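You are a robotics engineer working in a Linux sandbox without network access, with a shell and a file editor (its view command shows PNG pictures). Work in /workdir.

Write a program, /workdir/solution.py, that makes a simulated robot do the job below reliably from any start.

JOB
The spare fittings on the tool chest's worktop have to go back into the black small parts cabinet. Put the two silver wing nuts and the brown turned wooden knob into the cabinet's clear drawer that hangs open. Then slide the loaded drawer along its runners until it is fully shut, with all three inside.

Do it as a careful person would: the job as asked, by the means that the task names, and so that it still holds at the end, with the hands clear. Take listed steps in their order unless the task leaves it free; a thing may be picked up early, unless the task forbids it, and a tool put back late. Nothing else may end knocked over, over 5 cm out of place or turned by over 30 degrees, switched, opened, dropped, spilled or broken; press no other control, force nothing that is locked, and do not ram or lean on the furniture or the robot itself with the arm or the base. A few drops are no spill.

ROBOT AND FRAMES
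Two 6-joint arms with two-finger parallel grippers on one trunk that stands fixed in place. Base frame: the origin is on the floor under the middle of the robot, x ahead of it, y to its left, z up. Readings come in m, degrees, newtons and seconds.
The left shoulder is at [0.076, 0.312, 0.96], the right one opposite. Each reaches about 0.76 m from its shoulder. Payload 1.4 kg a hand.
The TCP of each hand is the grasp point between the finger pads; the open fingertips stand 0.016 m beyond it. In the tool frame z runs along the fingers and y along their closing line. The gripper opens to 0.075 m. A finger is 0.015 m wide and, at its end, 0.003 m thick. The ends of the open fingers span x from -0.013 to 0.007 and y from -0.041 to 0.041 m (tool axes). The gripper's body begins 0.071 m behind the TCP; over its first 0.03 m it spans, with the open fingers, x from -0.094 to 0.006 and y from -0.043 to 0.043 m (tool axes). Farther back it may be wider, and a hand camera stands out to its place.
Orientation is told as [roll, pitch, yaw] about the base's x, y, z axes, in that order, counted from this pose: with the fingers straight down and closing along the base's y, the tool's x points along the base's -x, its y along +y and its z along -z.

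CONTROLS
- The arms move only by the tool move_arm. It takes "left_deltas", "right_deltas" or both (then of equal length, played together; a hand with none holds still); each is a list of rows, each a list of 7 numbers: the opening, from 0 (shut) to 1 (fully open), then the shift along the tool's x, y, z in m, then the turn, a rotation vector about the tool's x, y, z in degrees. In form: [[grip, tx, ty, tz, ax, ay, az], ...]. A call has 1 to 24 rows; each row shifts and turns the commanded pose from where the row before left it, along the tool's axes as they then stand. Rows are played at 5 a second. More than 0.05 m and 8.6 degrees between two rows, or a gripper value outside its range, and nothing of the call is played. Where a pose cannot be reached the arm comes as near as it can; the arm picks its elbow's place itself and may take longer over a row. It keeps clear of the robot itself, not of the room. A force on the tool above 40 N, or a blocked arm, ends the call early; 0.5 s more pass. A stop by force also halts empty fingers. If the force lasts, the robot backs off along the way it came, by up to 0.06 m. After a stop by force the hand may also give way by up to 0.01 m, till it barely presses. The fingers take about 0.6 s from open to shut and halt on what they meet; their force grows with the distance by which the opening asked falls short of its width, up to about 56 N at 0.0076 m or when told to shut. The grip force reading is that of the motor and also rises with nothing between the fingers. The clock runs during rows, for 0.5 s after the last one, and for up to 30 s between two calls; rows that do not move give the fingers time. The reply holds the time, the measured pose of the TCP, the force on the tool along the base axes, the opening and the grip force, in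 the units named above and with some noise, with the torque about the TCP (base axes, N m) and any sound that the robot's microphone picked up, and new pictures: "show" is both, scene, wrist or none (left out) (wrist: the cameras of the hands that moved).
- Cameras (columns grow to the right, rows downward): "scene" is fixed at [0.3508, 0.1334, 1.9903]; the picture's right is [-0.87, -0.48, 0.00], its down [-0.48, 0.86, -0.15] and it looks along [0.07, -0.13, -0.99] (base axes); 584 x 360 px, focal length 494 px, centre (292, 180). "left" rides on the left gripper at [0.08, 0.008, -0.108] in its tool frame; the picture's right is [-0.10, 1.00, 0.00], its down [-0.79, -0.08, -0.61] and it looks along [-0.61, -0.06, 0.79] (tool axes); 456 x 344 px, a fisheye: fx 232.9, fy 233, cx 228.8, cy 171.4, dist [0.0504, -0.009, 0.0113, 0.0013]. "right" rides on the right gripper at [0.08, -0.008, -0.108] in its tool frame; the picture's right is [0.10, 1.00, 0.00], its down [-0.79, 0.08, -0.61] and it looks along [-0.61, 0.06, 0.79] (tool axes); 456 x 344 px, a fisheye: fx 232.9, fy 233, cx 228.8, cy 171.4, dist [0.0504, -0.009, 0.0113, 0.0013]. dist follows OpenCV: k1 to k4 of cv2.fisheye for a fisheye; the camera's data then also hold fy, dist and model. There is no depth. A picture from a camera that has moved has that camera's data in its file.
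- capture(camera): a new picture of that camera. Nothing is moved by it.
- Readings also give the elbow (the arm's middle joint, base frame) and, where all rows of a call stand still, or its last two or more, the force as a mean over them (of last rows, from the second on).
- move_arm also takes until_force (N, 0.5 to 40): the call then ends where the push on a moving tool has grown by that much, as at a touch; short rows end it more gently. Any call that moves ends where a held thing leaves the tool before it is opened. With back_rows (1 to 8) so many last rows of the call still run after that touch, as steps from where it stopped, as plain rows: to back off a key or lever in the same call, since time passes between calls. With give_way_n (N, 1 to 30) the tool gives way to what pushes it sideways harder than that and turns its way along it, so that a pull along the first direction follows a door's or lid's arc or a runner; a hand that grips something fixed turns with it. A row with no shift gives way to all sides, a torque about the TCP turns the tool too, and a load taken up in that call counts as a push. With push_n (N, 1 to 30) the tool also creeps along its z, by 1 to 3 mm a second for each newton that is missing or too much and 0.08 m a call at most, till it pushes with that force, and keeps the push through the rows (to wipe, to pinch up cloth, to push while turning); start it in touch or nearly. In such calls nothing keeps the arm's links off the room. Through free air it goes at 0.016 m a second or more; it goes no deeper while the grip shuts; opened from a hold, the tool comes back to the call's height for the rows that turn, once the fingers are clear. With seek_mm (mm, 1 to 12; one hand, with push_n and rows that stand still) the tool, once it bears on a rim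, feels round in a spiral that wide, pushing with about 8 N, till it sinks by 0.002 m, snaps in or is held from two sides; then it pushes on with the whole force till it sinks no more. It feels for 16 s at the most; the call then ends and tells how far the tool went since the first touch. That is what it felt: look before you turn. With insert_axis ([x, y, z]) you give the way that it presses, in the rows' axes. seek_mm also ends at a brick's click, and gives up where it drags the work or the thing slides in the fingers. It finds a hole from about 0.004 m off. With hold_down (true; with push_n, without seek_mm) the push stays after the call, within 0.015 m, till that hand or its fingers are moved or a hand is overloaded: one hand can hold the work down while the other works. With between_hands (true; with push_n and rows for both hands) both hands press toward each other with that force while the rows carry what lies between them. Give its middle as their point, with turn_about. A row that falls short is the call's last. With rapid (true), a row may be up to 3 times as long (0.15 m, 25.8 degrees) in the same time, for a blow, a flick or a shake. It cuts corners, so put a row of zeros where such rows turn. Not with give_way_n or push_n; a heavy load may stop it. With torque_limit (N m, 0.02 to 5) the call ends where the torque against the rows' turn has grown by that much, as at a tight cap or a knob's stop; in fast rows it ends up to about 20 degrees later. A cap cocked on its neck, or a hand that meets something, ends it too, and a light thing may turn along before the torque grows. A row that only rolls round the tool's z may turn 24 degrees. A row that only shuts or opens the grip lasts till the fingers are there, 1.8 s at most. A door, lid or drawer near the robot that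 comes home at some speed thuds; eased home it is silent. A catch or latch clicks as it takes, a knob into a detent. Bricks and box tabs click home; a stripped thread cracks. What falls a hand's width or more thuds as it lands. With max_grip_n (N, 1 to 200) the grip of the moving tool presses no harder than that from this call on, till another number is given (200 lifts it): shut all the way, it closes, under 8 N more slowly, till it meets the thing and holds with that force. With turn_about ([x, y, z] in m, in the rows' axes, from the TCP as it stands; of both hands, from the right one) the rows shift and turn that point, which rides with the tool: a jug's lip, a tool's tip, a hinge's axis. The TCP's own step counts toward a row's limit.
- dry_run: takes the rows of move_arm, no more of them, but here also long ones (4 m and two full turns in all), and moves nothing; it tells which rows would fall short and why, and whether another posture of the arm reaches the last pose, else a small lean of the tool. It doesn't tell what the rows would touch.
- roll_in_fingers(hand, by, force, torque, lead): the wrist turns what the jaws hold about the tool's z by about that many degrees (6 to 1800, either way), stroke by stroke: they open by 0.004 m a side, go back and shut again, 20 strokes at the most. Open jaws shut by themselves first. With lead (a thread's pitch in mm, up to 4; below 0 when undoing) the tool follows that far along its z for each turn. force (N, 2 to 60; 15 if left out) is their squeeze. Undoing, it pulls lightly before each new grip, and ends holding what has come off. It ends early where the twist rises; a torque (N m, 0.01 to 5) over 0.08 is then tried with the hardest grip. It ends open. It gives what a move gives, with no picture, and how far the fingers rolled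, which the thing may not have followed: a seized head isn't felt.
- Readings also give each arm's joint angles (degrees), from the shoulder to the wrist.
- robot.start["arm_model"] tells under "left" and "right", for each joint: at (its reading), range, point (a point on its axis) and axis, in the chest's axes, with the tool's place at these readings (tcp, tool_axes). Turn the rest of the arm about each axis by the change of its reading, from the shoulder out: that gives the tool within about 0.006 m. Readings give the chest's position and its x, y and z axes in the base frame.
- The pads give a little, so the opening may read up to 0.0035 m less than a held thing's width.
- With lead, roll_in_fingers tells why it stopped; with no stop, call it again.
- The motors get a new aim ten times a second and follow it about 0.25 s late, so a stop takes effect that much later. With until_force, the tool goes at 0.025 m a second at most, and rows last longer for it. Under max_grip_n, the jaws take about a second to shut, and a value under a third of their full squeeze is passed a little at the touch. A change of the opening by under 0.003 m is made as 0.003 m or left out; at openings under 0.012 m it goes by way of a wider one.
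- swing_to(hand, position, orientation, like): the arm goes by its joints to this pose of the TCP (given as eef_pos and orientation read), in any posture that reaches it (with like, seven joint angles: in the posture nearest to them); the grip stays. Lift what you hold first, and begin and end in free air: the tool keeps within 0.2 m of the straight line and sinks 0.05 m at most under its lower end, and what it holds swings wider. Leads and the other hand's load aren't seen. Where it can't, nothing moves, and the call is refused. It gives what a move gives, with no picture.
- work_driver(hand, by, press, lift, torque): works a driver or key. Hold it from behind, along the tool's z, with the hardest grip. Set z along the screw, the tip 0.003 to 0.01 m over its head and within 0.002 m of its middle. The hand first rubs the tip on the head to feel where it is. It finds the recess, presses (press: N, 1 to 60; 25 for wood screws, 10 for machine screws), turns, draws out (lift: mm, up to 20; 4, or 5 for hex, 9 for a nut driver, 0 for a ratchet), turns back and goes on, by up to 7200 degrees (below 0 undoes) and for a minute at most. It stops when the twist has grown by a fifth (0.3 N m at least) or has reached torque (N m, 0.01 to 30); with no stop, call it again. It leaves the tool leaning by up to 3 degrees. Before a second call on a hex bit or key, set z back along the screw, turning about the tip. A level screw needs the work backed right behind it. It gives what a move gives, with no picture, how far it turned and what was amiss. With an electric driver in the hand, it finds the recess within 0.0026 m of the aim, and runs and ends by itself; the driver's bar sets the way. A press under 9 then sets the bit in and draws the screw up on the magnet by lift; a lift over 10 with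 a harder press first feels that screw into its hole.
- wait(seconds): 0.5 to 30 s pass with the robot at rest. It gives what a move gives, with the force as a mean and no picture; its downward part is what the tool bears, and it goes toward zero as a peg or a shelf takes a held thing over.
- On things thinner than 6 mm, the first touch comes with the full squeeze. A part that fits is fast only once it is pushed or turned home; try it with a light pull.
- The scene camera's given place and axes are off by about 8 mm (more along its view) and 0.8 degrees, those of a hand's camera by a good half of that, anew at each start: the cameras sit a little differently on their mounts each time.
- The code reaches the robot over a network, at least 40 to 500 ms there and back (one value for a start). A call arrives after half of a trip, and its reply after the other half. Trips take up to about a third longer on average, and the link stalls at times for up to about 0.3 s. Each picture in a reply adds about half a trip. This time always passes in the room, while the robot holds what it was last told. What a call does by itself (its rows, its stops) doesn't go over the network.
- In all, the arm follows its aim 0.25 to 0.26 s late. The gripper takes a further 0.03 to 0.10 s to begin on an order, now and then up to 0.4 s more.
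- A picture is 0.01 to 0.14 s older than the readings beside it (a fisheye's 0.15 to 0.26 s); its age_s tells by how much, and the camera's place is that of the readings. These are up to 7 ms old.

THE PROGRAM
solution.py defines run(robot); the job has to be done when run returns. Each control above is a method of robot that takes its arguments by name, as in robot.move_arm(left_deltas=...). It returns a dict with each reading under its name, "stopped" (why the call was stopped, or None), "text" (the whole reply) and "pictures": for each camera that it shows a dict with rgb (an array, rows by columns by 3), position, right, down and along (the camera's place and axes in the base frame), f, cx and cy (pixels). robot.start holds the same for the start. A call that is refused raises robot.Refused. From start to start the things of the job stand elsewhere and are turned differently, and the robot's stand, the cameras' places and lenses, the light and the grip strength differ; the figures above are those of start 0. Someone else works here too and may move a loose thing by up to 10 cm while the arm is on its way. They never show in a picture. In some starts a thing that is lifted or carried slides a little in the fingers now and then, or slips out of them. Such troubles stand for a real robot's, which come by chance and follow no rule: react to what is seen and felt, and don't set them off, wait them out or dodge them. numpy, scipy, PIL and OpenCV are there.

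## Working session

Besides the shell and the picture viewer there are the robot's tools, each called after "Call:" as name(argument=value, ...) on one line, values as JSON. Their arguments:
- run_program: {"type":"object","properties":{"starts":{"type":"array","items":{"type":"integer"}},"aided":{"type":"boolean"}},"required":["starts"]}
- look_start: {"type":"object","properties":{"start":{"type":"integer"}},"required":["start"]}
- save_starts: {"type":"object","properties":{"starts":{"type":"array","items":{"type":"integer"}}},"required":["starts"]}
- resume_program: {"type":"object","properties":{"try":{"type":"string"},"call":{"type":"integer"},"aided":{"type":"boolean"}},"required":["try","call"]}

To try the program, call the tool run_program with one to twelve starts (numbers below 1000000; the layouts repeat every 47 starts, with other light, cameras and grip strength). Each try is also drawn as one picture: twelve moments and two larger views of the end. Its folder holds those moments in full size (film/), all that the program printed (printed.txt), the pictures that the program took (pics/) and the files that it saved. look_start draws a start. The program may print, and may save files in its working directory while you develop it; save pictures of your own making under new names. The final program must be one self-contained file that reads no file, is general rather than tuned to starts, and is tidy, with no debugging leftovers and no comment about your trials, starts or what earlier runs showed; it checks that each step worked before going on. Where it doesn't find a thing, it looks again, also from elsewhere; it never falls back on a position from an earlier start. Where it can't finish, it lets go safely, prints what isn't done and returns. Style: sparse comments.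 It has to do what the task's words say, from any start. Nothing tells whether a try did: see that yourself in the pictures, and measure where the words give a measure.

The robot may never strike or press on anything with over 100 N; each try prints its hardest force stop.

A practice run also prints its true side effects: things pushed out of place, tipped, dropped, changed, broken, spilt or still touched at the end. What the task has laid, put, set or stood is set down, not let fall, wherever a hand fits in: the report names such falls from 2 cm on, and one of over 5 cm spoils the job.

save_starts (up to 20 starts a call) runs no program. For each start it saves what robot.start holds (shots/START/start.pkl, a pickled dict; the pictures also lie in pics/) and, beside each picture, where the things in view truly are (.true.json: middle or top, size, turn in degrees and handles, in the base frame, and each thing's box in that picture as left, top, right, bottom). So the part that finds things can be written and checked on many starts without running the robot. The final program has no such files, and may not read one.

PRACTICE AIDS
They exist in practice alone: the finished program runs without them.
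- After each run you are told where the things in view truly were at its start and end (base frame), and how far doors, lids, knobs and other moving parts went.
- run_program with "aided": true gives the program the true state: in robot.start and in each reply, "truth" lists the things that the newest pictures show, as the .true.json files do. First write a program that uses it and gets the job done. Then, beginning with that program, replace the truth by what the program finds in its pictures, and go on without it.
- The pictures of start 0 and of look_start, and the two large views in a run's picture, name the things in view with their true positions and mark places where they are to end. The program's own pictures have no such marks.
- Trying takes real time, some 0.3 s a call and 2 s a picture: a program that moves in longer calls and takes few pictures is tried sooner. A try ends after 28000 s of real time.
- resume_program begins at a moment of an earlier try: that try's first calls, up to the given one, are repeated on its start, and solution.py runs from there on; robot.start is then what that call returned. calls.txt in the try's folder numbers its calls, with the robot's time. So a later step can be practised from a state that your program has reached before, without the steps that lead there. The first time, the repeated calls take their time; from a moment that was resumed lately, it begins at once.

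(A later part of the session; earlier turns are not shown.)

View /workdir/v/sheet0.png

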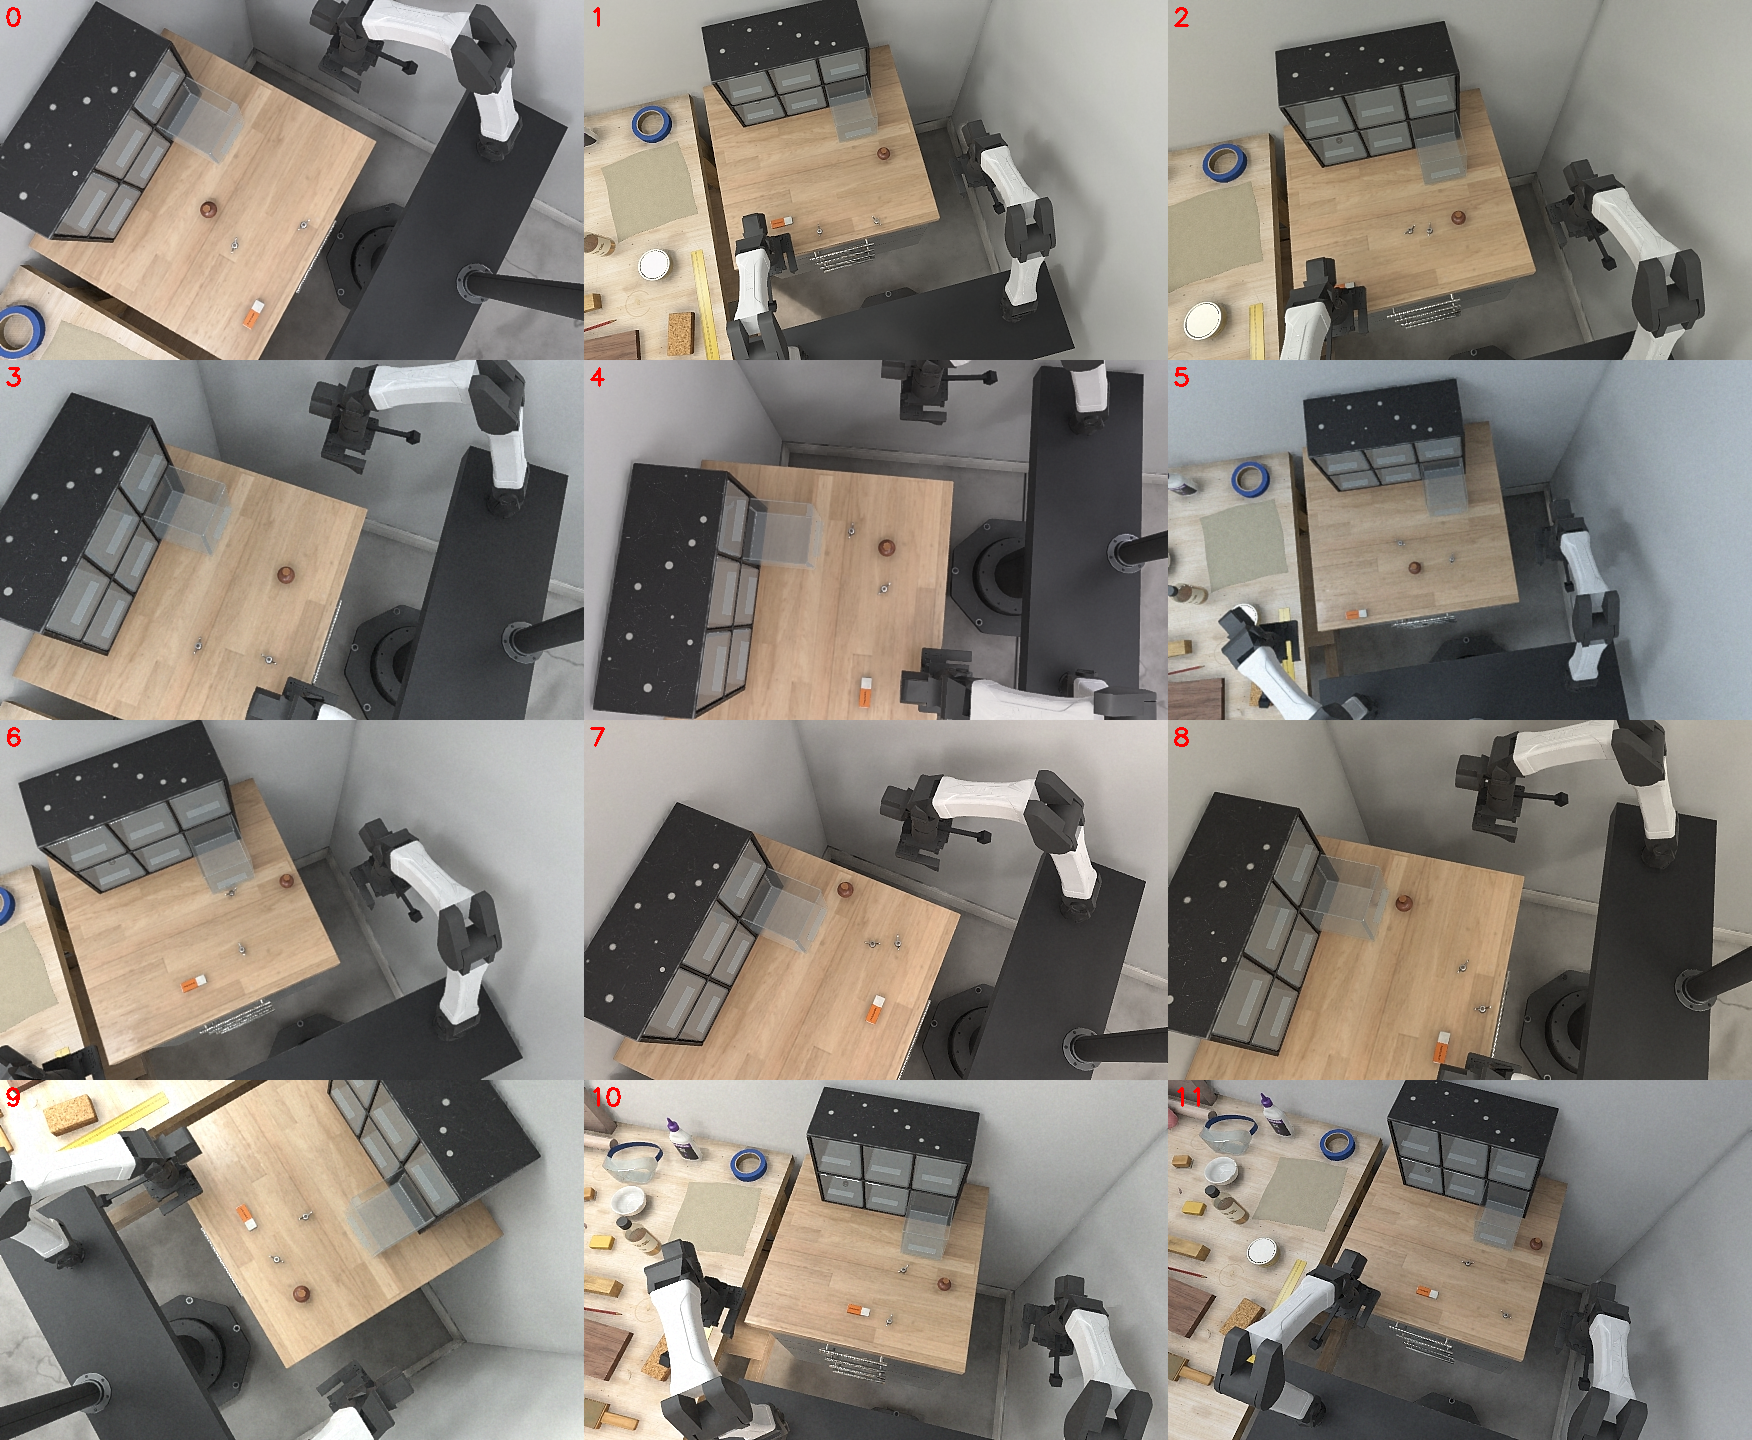

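View /workdir/v/sheet1.png

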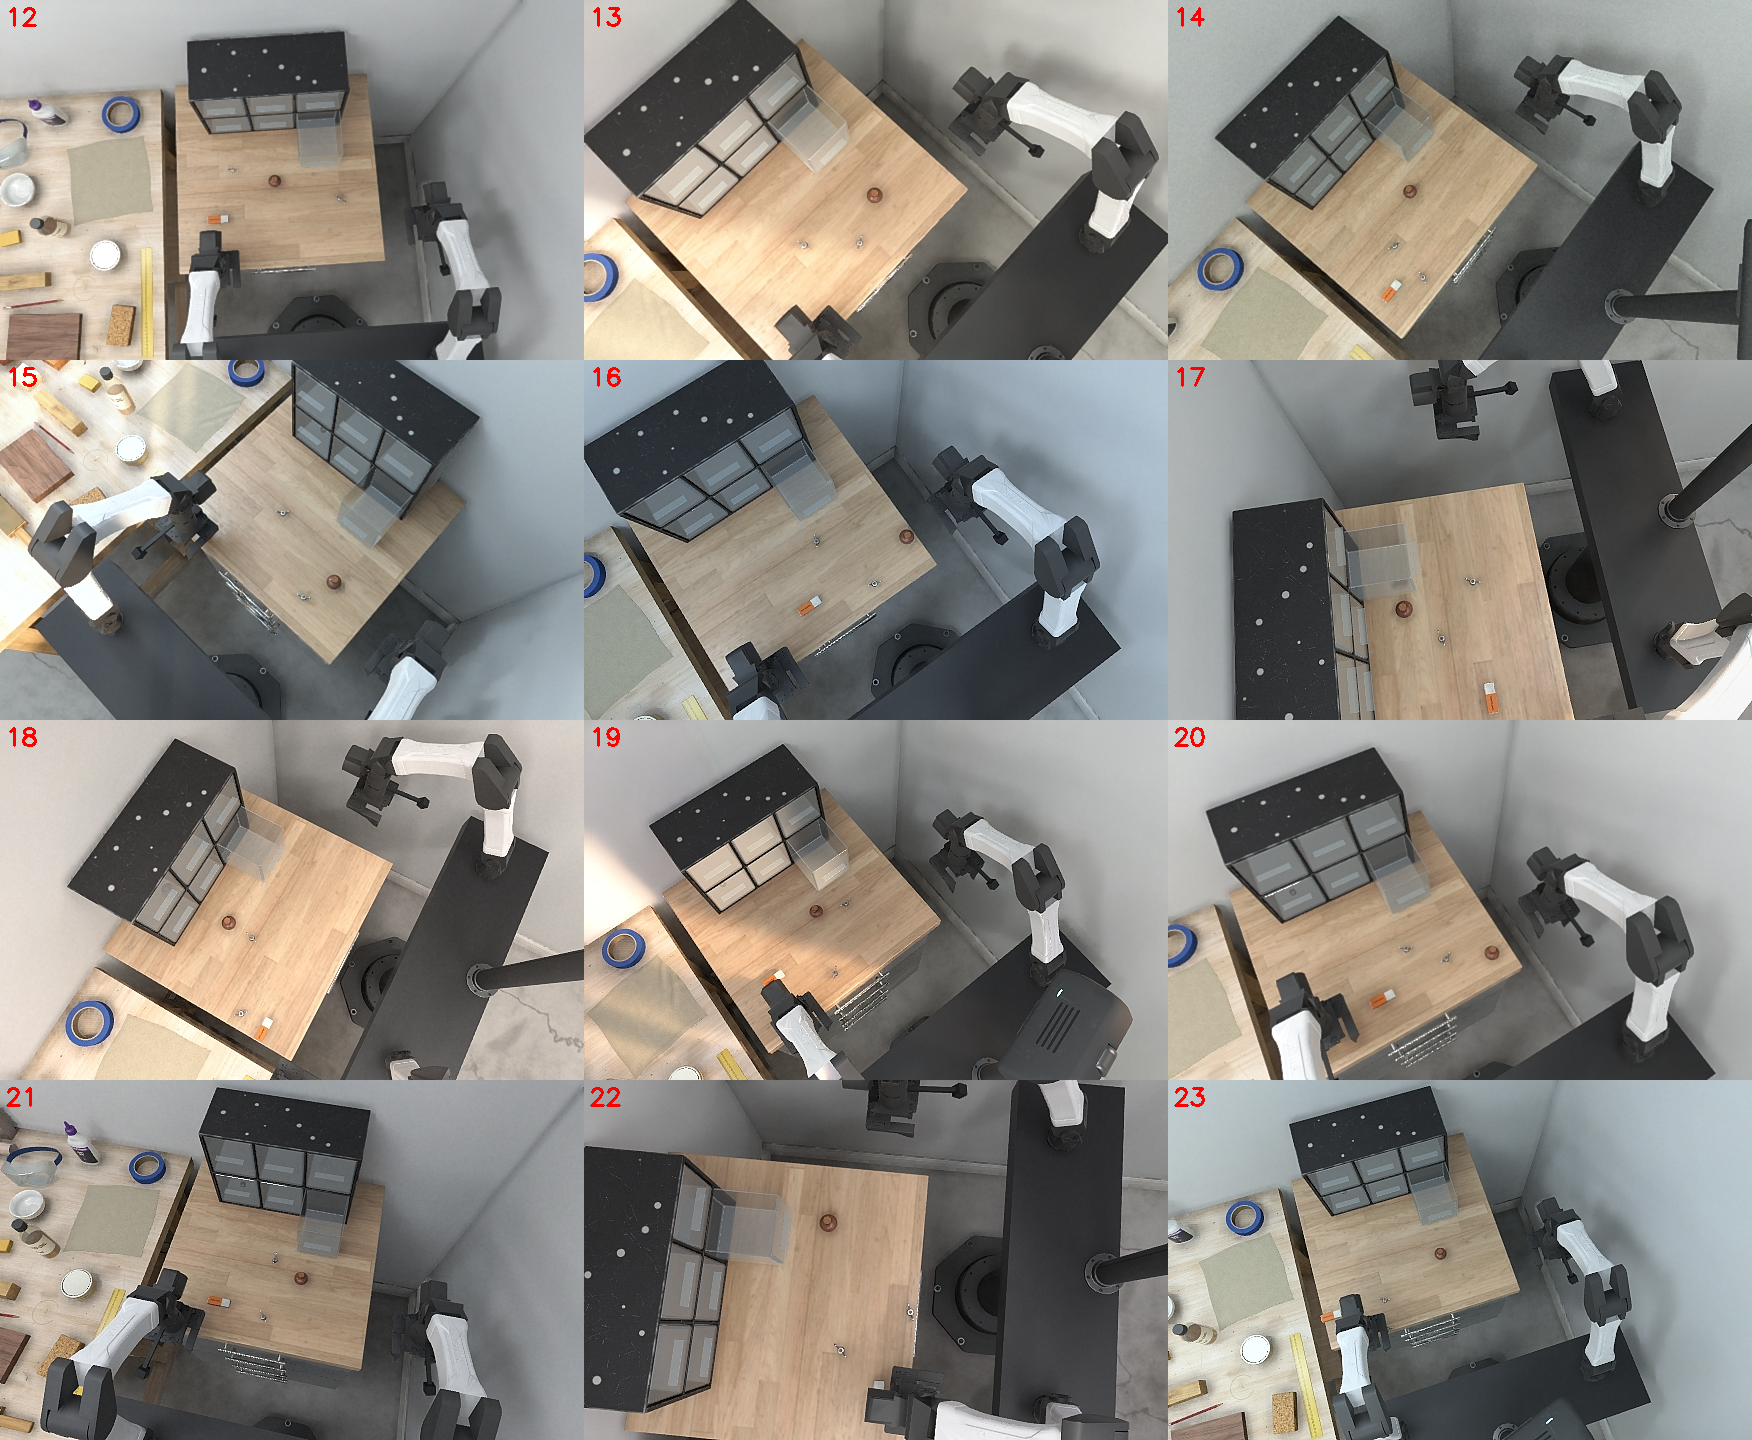

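View /workdir/v/sheet2.png

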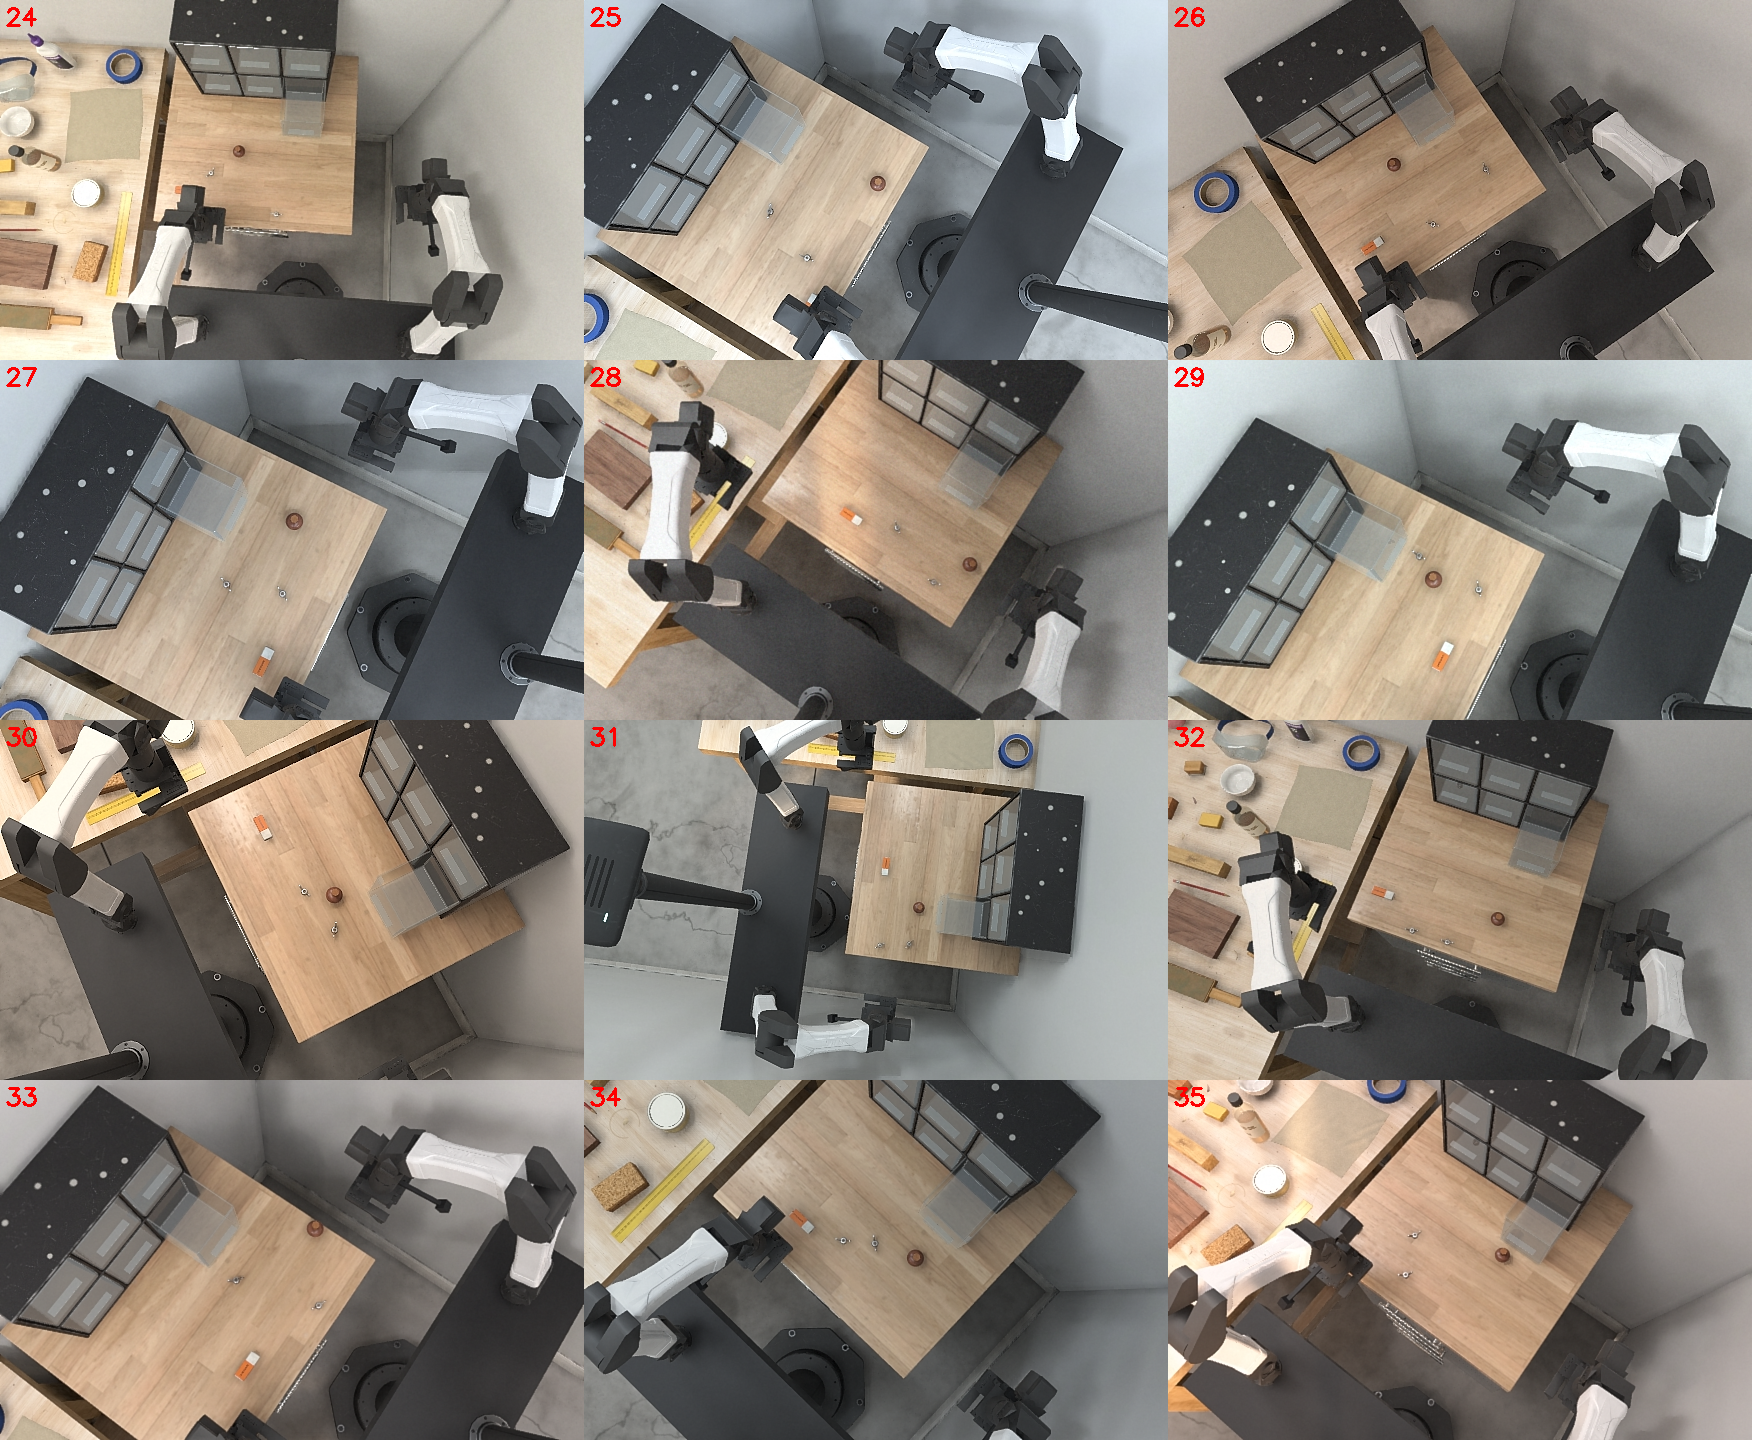

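View /workdir/v/sheet3.png

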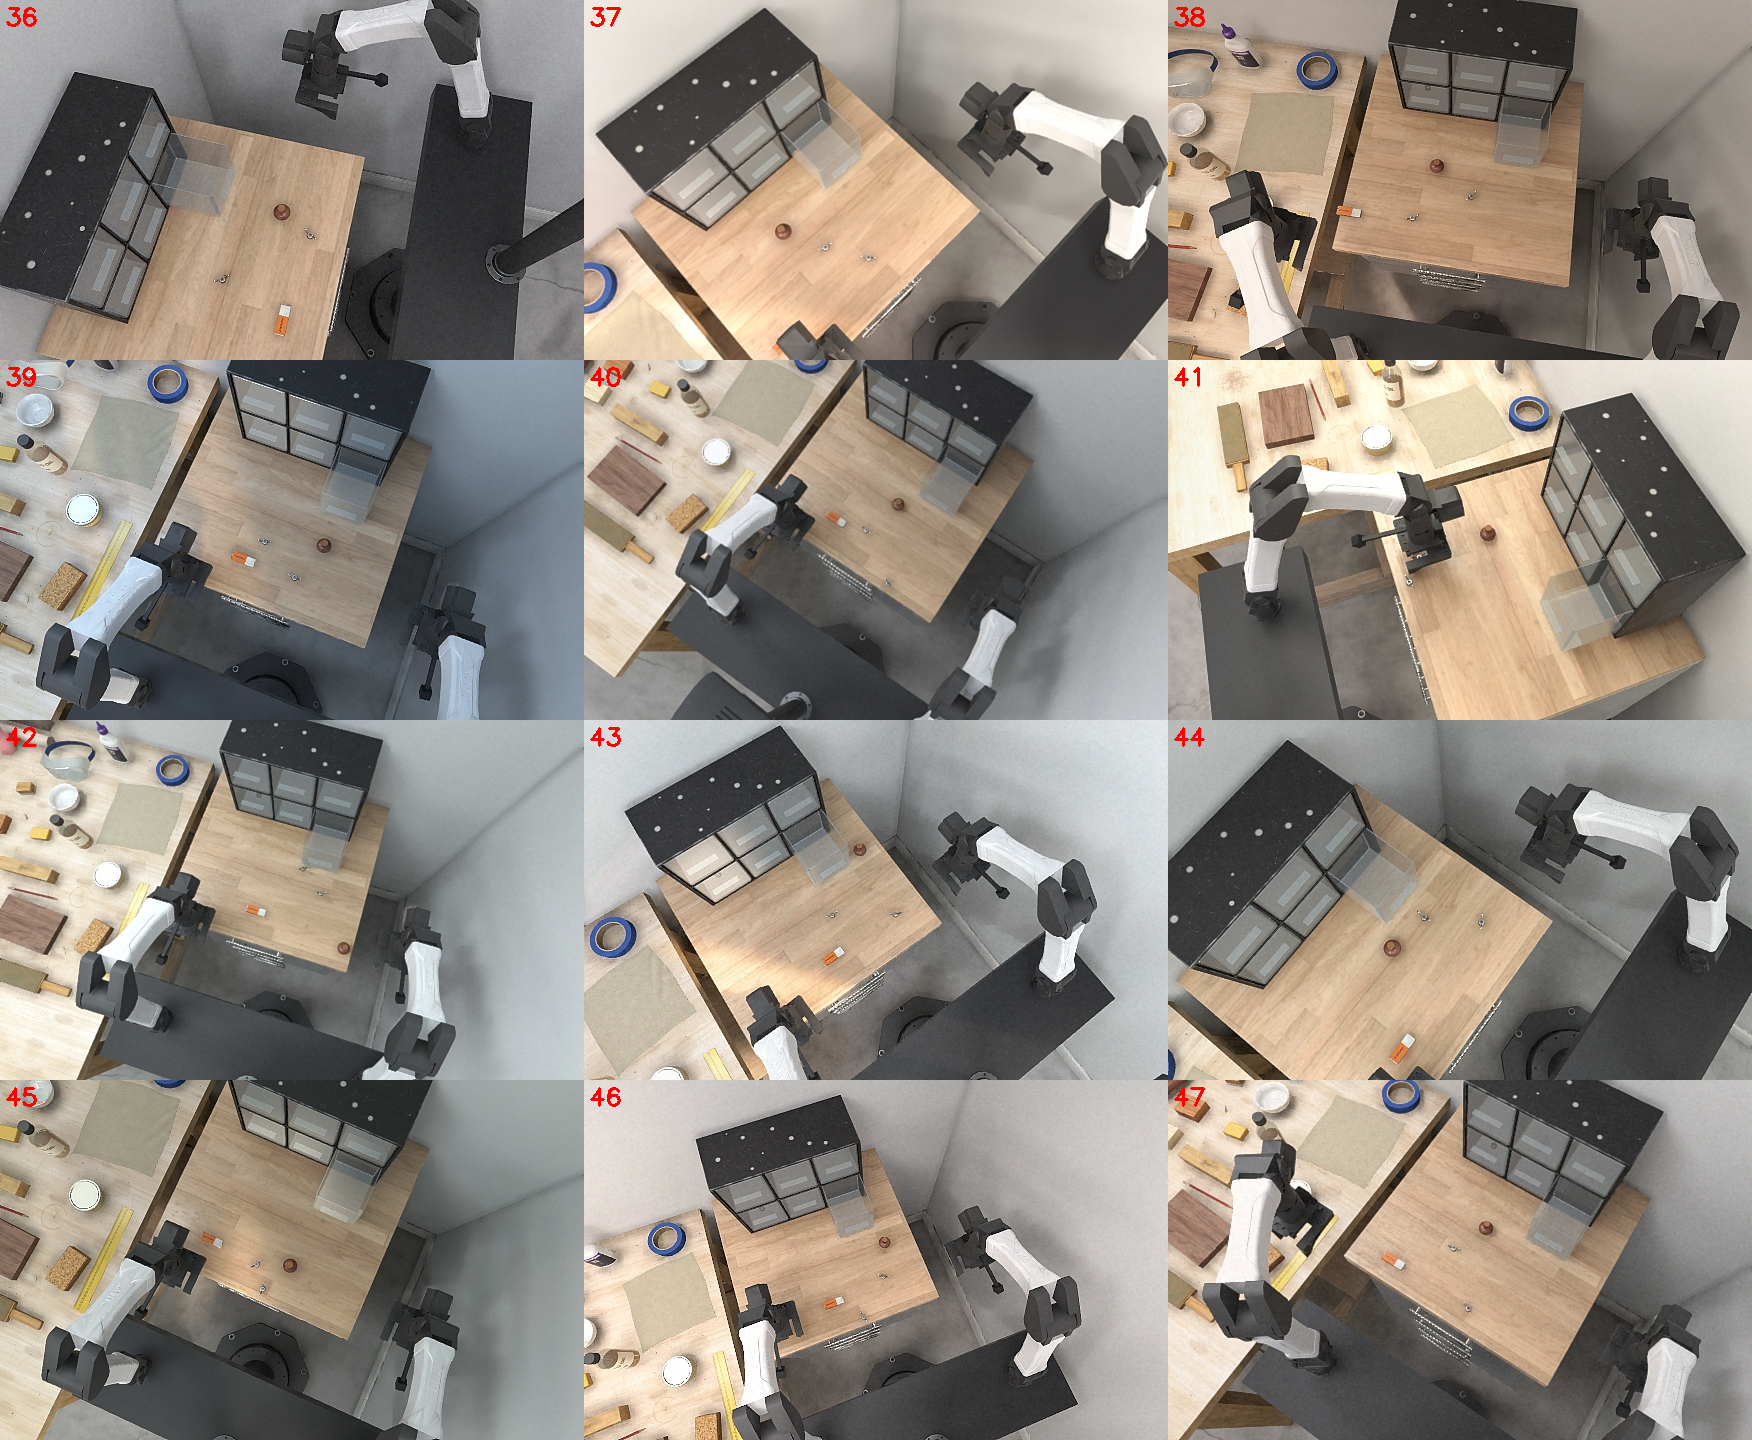

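```bash
cd /workdir; cat > tools/crop.py <<'E'
import pickle,cv2,numpy as np,sys,json
ims=[]
for s in [41,30,37,11,17,4]:
    d=pickle.load(open(f'shots/{s}/start.pkl','rb'))
    t=json.load(open(f'shots/{s}/pics/000_scene.true.json'))['things']
    b=[x for x in t if x['name']=='bottom right small parts cabinet drawer'][0]['box']
    cx,cy=(b[0]+b[2])//2,(b[1]+b[3])//2
    im=cv2.copyMakeBorder(d['pictures']['scene']['rgb'][:,:,::-1],100,100,100,100,0)
    ims.append(cv2.resize(im[cy+100-70:cy+100+70,cx+100-70:cx+100+70],None,fx=4,fy=4,interpolation=cv2.INTER_CUBIC))
cv2.imwrite('v/a.png',np.vstack([np.hstack(ims[:3]),np.hstack(ims[3:])]))
E
python3 tools/crop.py; python3 - <<'E'
import json,pickle
t=json.load(open('/workdir/shots/41/pics/000_scene.true.json'))['things']
for x in t:
    if 'drawer' in x['name'] or 'eraser' in x['name']: print(x)
names=set()
for s in range(47):
    for c in ['scene','left','right']:
        for x in json.load(open(f'/workdir/shots/{s}/pics/000_{c}.true.json'))['things']: names.add(x['name'])
print(names)
for s in range(0,47,3):
    d=pickle.load(open(f'/workdir/shots/{s}/start.pkl','rb'))
    p=d['pictures']['scene']
    print(s,d['left_eef_pos'],d['left_orientation'],d['right_eef_pos'],d['right_orientation'],p['position'],p['f'],p['rgb'].shape,d['pictures']['left']['f'],d['pictures']['left']['rgb'].shape)
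E
```

```text
{'name': 'bottom right small parts cabinet drawer inside', 'top': [0.717, 0.041, 0.882], 'size': [0.115, 0.145], 'yaw': -90.0}
{'name': 'bottom right small parts cabinet drawer', 'centre': [0.716, 0.041, 0.93], 'handles': [[0.632, 0.041, 0.951]], 'moves': 'slides', 'axis': [-1.0, 0.0, 0.0], 'now': 0.1248, 'shut_open': [0.0, 0.125], 'box': [371, 198, 466, 291]}
{'name': 'eraser', 'centre': [0.45, 0.424, 0.876], 'size': [0.062, 0.022, 0.012], 'yaw': -90.0, 'tilt': 0, 'foot_top_z': [0.87, 0.882]}
{'name': 'top tool chest drawer', 'centre': [0.576, 0.17, 0.744], 'handles': [[0.344, 0.17, 0.761]], 'moves': 'slides', 'axis': [-1.0, 0.0, 0.0], 'now': 0.0, 'shut_open': [0.0, 0.445], 'box': [225, 236, 253, 313]}
{'name': 'second tool chest drawer', 'centre': [0.576, 0.17, 0.609], 'handles': [[0.344, 0.17, 0.625]], 'moves': 'slides', 'axis': [-1.0, 0.0, 0.0], 'now': 0.0, 'shut_open': [0.0, 0.445], 'box': [233, 260, 257, 327]}
{'name': 'bottom left small parts cabinet drawer', 'centre': [0.84, 0.299, 0.93], 'handles': [[0.757, 0.299, 0.951]], 'moves': 'slides', 'axis': [-1.0, 0.0, 0.0], 'now': 0.0, 'shut_open': [0.0, 0.125], 'box': [375, 105, 407, 173]}
{'second tool chest drawer', 'pencil', 'top tool chest drawer', 'cotton rag', 'wax tin', 'oil bottle', 'leather strop', 'turned wooden knob', 'walnut panel', 'eraser', 'oil bottle cap', 'wood shaving', 'bottom left small parts cabinet drawer', 'wax tin lid', 'ruler', 'wing nut', 'sanding block', 'bottom right small parts cabinet drawer inside', 'bottom right small parts cabinet drawer'}
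0 [0.2368, 0.4637, 1.0346] [0.7, 0.0, 0.2] [0.3987, -0.3011, 0.8837] [0.3, -0.3, -0.1] [0.3508 0.1334 1.9903] 494.5 (360, 584, 3) 232.9 (344, 456, 3)
3 [0.3062, 0.3004, 0.8849] [-0.2, -0.2, 0.0] [0.3977, -0.2997, 0.8841] [-0.4, -0.1, 0.5] [0.3829 0.3032 1.908 ] 494.5 (360, 584, 3) 232.9 (344, 456, 3)
6 [0.2372, 0.4624, 1.0346] [0.5, 0.0, 0.2] [0.3985, -0.3006, 0.8845] [0.4, -0.4, -0.1] [0.203  0.0632 1.963 ] 437.3 (360, 584, 3) 232.9 (344, 456, 3)
9 [0.3061, 0.3015, 0.885] [0.1, -0.1, 0.0] [0.3978, -0.2998, 0.8846] [-0.4, -0.2, 0.6] [ 0.4252 -0.0996  1.9645] 494.5 (360, 584, 3) 232.9 (344, 456, 3)
12 [0.3085, 0.2997, 0.885] [0.4, -0.7, -0.5] [0.3982, -0.2967, 0.8847] [0.4, -0.3, 0.7] [0.3386 0.0885 2.3204] 494.5 (360, 584, 3) 232.9 (344, 456, 3)
15 [0.3089, 0.3026, 0.8863] [0.3, -0.8, 0.0] [0.3985, -0.2998, 0.8848] [-0.3, -0.3, 0.5] [ 0.2603 -0.155   1.9206] 421.9 (360, 584, 3) 232.9 (344, 456, 3)
18 [0.2378, 0.4616, 1.0344] [0.0, -0.4, 0.2] [0.3971, -0.2993, 0.8844] [-0.2, -0.1, 0.6] [0.3521 0.3216 1.9628] 402.7 (360, 584, 3) 232.9 (344, 456, 3)
21 [0.3062, 0.3012, 0.8849] [0.4, -0.2, -0.3] [0.3981, -0.2988, 0.8842] [0.3, -0.2, 0.3] [ 0.1507 -0.043   1.8979] 390.2 (360, 584, 3) 232.9 (344, 456, 3)
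24 [0.3057, 0.2999, 0.8839] [-0.4, -0.1, -0.2] [0.3993, -0.3, 0.8841] [0.3, -0.5, 0.1] [0.3151 0.0385 1.9377] 349.9 (360, 584, 3) 232.9 (344, 456, 3)
27 [0.3066, 0.3026, 0.8845] [0.4, -0.3, 0.1] [0.3967, -0.2979, 0.8842] [0.3, 0.1, 0.5] [0.4418 0.1167 1.9682] 494.5 (360, 584, 3) 232.9 (344, 456, 3)
30 [0.2367, 0.4621, 1.0346] [0.3, 0.0, 0.3] [0.3939, -0.3003, 0.8846] [-0.4, 0.8, 0.4] [ 0.3223 -0.0643  1.9857] 494.5 (360, 584, 3) 232.9 (344, 456, 3)
33 [0.3069, 0.2993, 0.885] [-0.1, -0.4, -0.5] [0.3939, -0.2973, 0.8847] [0.4, 0.8, 0.6] [0.3595 0.1318 1.9407] 494.5 (360, 584, 3) 232.9 (344, 456, 3)
36 [0.237, 0.463, 1.0339] [0.4, 0.0, 0.3] [0.3967, -0.3009, 0.8845] [0.4, 0.1, 0.1] [0.3402 0.3568 1.9484] 494.5 (360, 584, 3) 232.9 (344, 456, 3)
39 [0.3067, 0.298, 0.8847] [-0.3, -0.3, -0.6] [0.3971, -0.2992, 0.8843] [-0.3, 0.0, 0.7] [ 0.2963 -0.0225  1.9466] 422.4 (360, 584, 3) 232.9 (344, 456, 3)
42 [0.3072, 0.2997, 0.8856] [-0.4, -0.5, -0.1] [0.398, -0.2985, 0.8845] [0.4, -0.3, 0.3] [ 0.2368 -0.0409  1.9266] 345.0 (360, 584, 3) 232.9 (344, 456, 3)
45 [0.3059, 0.3014, 0.885] [0.3, -0.1, -0.2] [0.3985, -0.3002, 0.8843] [0.4, -0.3, 0.1] [0.3951 0.0057 1.9557] 404.8 (360, 584, 3) 232.9 (344, 456, 3)
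```

View /workdir/v/a.png

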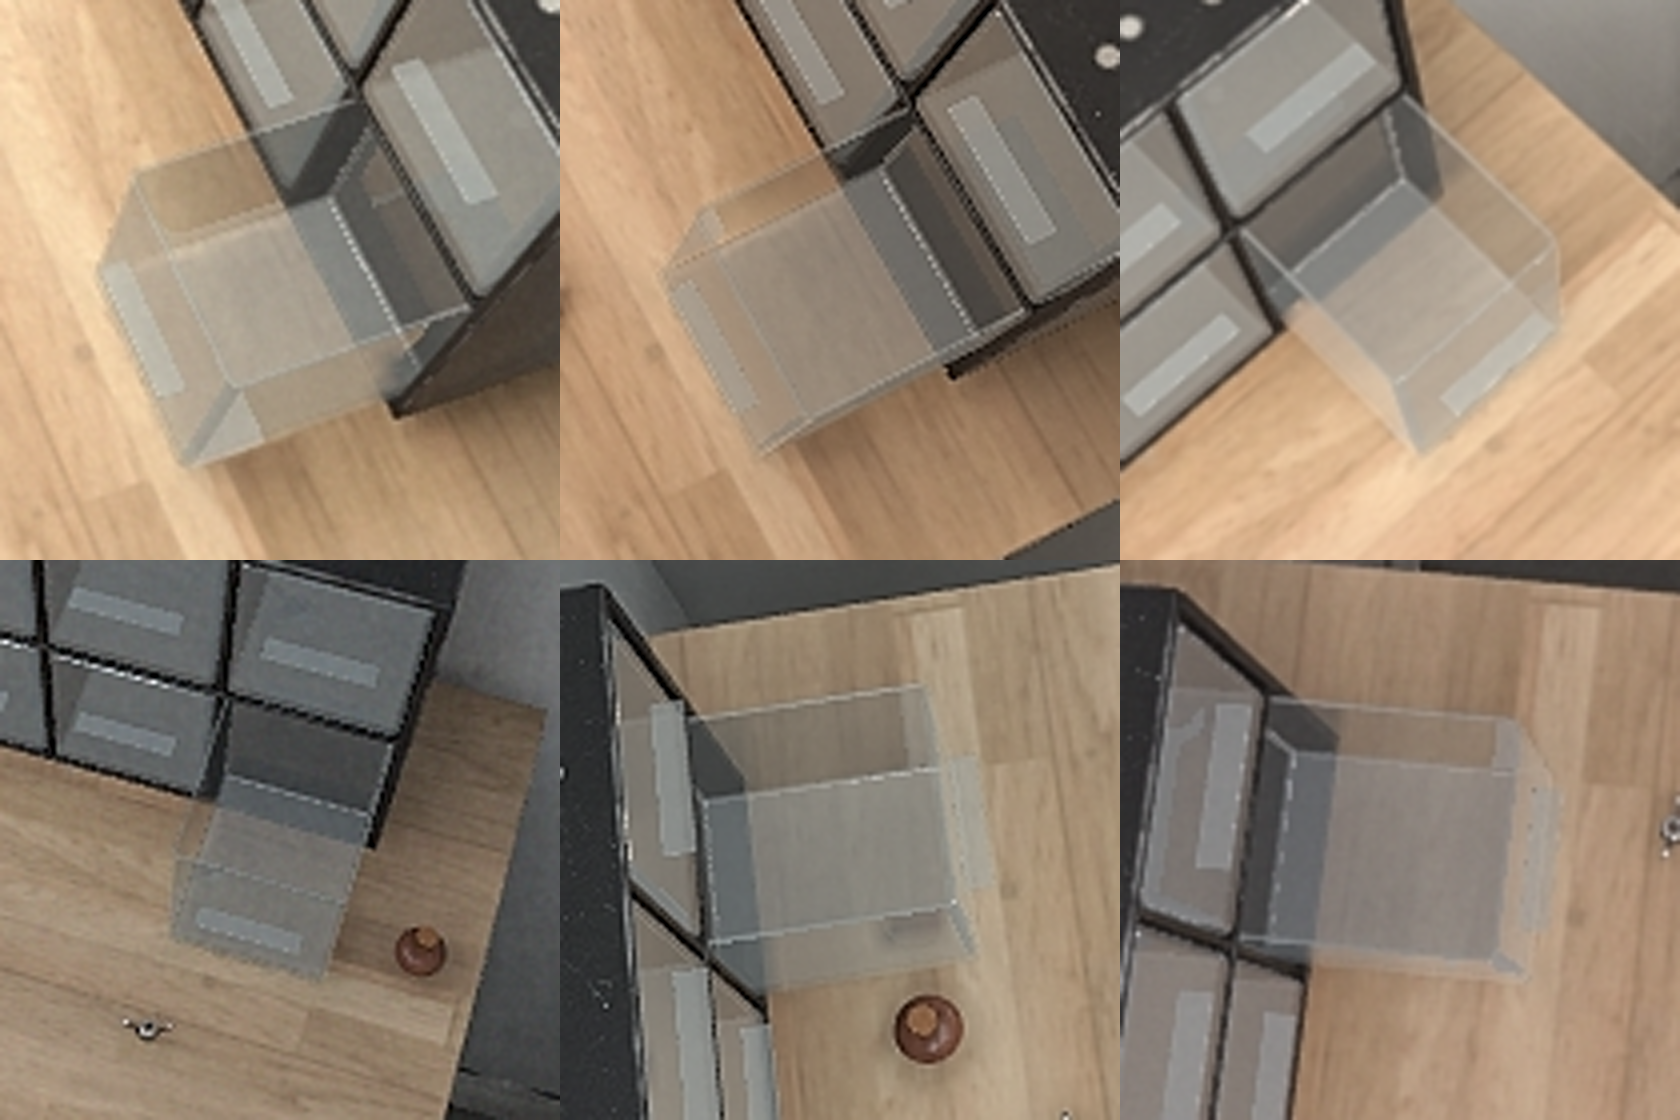

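```bash
cd /workdir; cat > tools/kin.py <<'E'
import numpy as np, pickle
from scipy.spatial.transform import Rotation as Rot
R0=np.diag([-1.,1,-1])
def rpy2R(o): return Rot.from_euler('xyz',o,degrees=True).as_matrix()@R0
def R2rpy(R): return Rot.from_matrix(R@R0).as_euler('xyz',degrees=True)
def rv(v): return Rot.from_rotvec(v).as_matrix()
J=[0,1,3,4,5,6]
class Arm:
    def __init__(s,start,side):
        m=start['arm_model'][side]
        c=np.array(start['chest position']);A=np.array(start['chest axes']).T
        s.q0=np.array(m['at'])[J]; s.rng=np.array(m['range'])[J]
        s.pt=np.array(m['point'])[J]@A.T+c
        ax=np.array(m['axis'])[J]@A.T; s.ax=ax/np.linalg.norm(ax,axis=1)[:,None]
        s.p0=A@np.array(m['tcp'])+c
        u,_,vt=np.linalg.svd(A@np.array(m['tool_axes']).T); s.R0=u@vt
    def fk(s,q,full=False):
        R=np.eye(3);t=np.zeros(3);P=[];A=[]
        for a,p,d in zip(s.ax,s.pt,np.radians(q-s.q0)):
            P.append(R@p+t);A.append(R@a)
            r=rv(a*d); t=t+R@(p-r@p); R=R@r
        if full: return R@s.p0+t,R@s.R0,np.array(P),np.array(A)
        return R@s.p0+t,R@s.R0
if __name__=='__main__':
    d=pickle.load(open('shots/3/start.pkl','rb'))
    for side in ['left','right']:
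        a=Arm(d,side)
        np.set_printoptions(precision=4,suppress=True)
        for q in ([0,0,13.77+90,0,90,0],[0,90,13.77,0,90,0],[30,90,13.77,0,90,0],[0,90,13.77,0,120,0],[0,90,13.77,0,90,90]):
            p,R,P,A=a.fk(np.array(q,float),True)
            print(side,q);print(np.c_[P,A]);print(p,R.T.ravel())
E
python3 tools/kin.py
```

```text
left [0, 0, 103.77, 0, 90, 0]
[[ 0.0598  0.3001  0.919   0.      0.     -1.    ]
 [ 0.0798  0.3001  0.9599  0.      1.      0.    ]
 [ 0.0798  0.3001  1.2239  0.      1.     -0.    ]
 [ 0.3321  0.3001  1.2238  0.      1.     -0.    ]
 [ 0.4133  0.3     1.2445  0.2381 -0.      0.9712]
 [ 0.4382  0.3001  1.1978 -0.9712 -0.0001  0.2381]]
[0.5549 0.3001 1.1238] [-0.2381 -0.     -0.9712 -0.0001  1.      0.      0.9712  0.0001 -0.2381]
left [0, 90, 13.77, 0, 90, 0]
[[ 0.0598  0.3001  0.919   0.      0.     -1.    ]
 [ 0.0798  0.3001  0.9599  0.      1.      0.    ]
 [ 0.3438  0.3001  0.9599  0.      1.      0.    ]
 [ 0.596   0.3001  0.9598  0.      1.      0.    ]
 [ 0.6773  0.3     0.9806  0.2381 -0.      0.9712]
 [ 0.7022  0.3001  0.9338 -0.9712 -0.0001  0.2381]]
[0.8189 0.3001 0.8599] [-0.2381 -0.     -0.9712 -0.0001  1.      0.      0.9712  0.0001 -0.2381]
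left [30, 90, 13.77, 0, 90, 0]
[[ 0.0598  0.3001  0.919   0.      0.     -1.    ]
 [ 0.0771  0.2901  0.9599  0.5     0.866   0.    ]
 [ 0.3057  0.1581  0.9599  0.5     0.866   0.    ]
 [ 0.5242  0.032   0.9598  0.5     0.866  -0.    ]
 [ 0.5945 -0.0087  0.9806  0.2062 -0.1191  0.9712]
 [ 0.6162 -0.0211  0.9338 -0.8411  0.4856  0.2381]]
[ 0.7172 -0.0794  0.8599] [-0.2062  0.119  -0.9712  0.4999  0.8661  0.      0.8411 -0.4856 -0.2381]
left [0, 90, 13.77, 0, 120, 0]
[[ 0.0598  0.3001  0.919   0.      0.     -1.    ]
 [ 0.0798  0.3001  0.9599  0.      1.      0.    ]
 [ 0.3438  0.3001  0.9599  0.      1.      0.    ]
 [ 0.596   0.3001  0.9598  0.      1.      0.    ]
 [ 0.6773  0.3     0.9806  0.2381 -0.      0.9712]
 [ 0.6976  0.3178  0.935  -0.8411 -0.5001  0.2062]]
[0.7972 0.3832 0.8652] [-0.2381 -0.     -0.9712 -0.4857  0.866   0.119   0.8411  0.5001 -0.2062]
left [0, 90, 13.77, 0, 90, 90]
[[ 0.0598  0.3001  0.919   0.      0.     -1.    ]
 [ 0.0798  0.3001  0.9599  0.      1.      0.    ]
 [ 0.3438  0.3001  0.9599  0.      1.      0.    ]
 [ 0.596   0.3001  0.9598  0.      1.      0.    ]
 [ 0.6773  0.3     0.9806  0.2381 -0.      0.9712]
 [ 0.7022  0.3001  0.9338 -0.9712 -0.0001  0.2381]]
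[0.8294 0.2561 0.9027] [ 0.0001 -1.     -0.     -0.2381 -0.     -0.9712  0.9712  0.0001 -0.2381]
right [0, 0, 103.77, 0, 90, 0]
[[ 0.0598 -0.2999  0.919   0.      0.      1.    ]
 [ 0.0798 -0.2999  0.9599  0.0001  1.      0.    ]
 [ 0.0798 -0.2998  1.2239  0.0001  1.     -0.    ]
 [ 0.3321 -0.2999  1.2239  0.0001  1.     -0.    ]
 [ 0.4133 -0.2999  1.2446 -0.238   0.     -0.9713]
 [ 0.4382 -0.3     1.1978  0.9713 -0.0001 -0.238 ]]
[ 0.555  -0.3     1.1239] [-0.238   0.     -0.9713  0.0001  1.      0.      0.9713 -0.0001 -0.238 ]
right [0, 90, 13.77, 0, 90, 0]
[[ 0.0598 -0.2999  0.919   0.      0.      1.    ]
 [ 0.0798 -0.2999  0.9599  0.0001  1.      0.    ]
 [ 0.3438 -0.2999  0.9599  0.0001  1.     -0.    ]
 [ 0.5961 -0.2999  0.9599  0.0001  1.     -0.    ]
 [ 0.6773 -0.2999  0.9806 -0.238   0.     -0.9713]
 [ 0.7022 -0.3     0.9338  0.9713 -0.0001 -0.238 ]]
[ 0.819  -0.3     0.8599] [-0.238   0.     -0.9713  0.0001  1.      0.      0.9713 -0.0001 -0.238 ]
right [30, 90, 13.77, 0, 90, 0]
[[ 0.0598 -0.2999  0.919   0.      0.      1.    ]
 [ 0.0771 -0.2899  0.9599 -0.4999  0.8661  0.    ]
 [ 0.3057 -0.1579  0.9599 -0.4999  0.8661 -0.    ]
 [ 0.5242 -0.0318  0.9599 -0.4999  0.8661 -0.    ]
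 [ 0.5946  0.0089  0.9806 -0.2061 -0.119  -0.9713]
 [ 0.6162  0.0212  0.9338  0.8412  0.4855 -0.238 ]]
[0.7173 0.0796 0.8599] [-0.2061 -0.119  -0.9713 -0.4999  0.8661  0.      0.8412  0.4855 -0.238 ]
right [0, 90, 13.77, 0, 120, 0]
[[ 0.0598 -0.2999  0.919   0.      0.      1.    ]
 [ 0.0798 -0.2999  0.9599  0.0001  1.      0.    ]
 [ 0.3438 -0.2999  0.9599  0.0001  1.     -0.    ]
 [ 0.5961 -0.2999  0.9599  0.0001  1.     -0.    ]
 [ 0.6773 -0.2999  0.9806 -0.238   0.     -0.9713]
 [ 0.6976 -0.3176  0.935   0.8411 -0.5001 -0.2061]]
[ 0.7973 -0.3831  0.8652] [-0.238   0.     -0.9713  0.4857  0.866  -0.119   0.8411 -0.5001 -0.2061]
right [0, 90, 13.77, 0, 90, 90]
[[ 0.0598 -0.2999  0.919   0.      0.      1.    ]
 [ 0.0798 -0.2999  0.9599  0.0001  1.      0.    ]
 [ 0.3438 -0.2999  0.9599  0.0001  1.     -0.    ]
 [ 0.5961 -0.2999  0.9599  0.0001  1.     -0.    ]
 [ 0.6773 -0.2999  0.9806 -0.238   0.     -0.9713]
 [ 0.7022 -0.3     0.9338  0.9713 -0.0001 -0.238 ]]
[ 0.8295 -0.256   0.9027] [ 0.0002  1.     -0.      0.238  -0.      0.9713  0.9713 -0.0002 -0.238 ]
```

Call:
look_start(start=1)

```text
time_s: 0.0
left_eef_pos: [0.3062, 0.2998, 0.8846]
left_orientation: [0.3, -0.2, -0.5]
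left_force: [-0.5, -0.3, -0.4]
left_torque: [0.04, 0.01, -0.04]
left_finger_gap: 0.0749
left_finger_force: 0.0
left_joint angles: [0.3, 7.9, 0.0, 118.3, 53.7, 90.3, -0.3]
left_elbow: [0.1158, 0.3, 1.221]
right_eef_pos: [0.3978, -0.2996, 0.8843]
right_orientation: [0.4, -0.2, 0.2]
right_force: [-1.2, 0.5, 0.3]
right_torque: [-0.01, 0.02, -0.04]
right_finger_gap: 0.0749
right_finger_force: 0.1
right_joint angles: [-0.1, 26.7, 0.0, 93.3, 59.7, 89.6, -0.3]
right_elbow: [0.1989, -0.3001, 1.1961]
chest position: [-0.0, -0.0002, 0.9599]
chest axes: [[1.0, 0.0, 0.0], [0.0, 1.0, 0.0], [0.0, 0.0, 1.0]]
pictures: runs/004_start1/pics/000_scene.png, runs/004_start1/pics/000_right.png, runs/004_start1/pics/000_left.png
```

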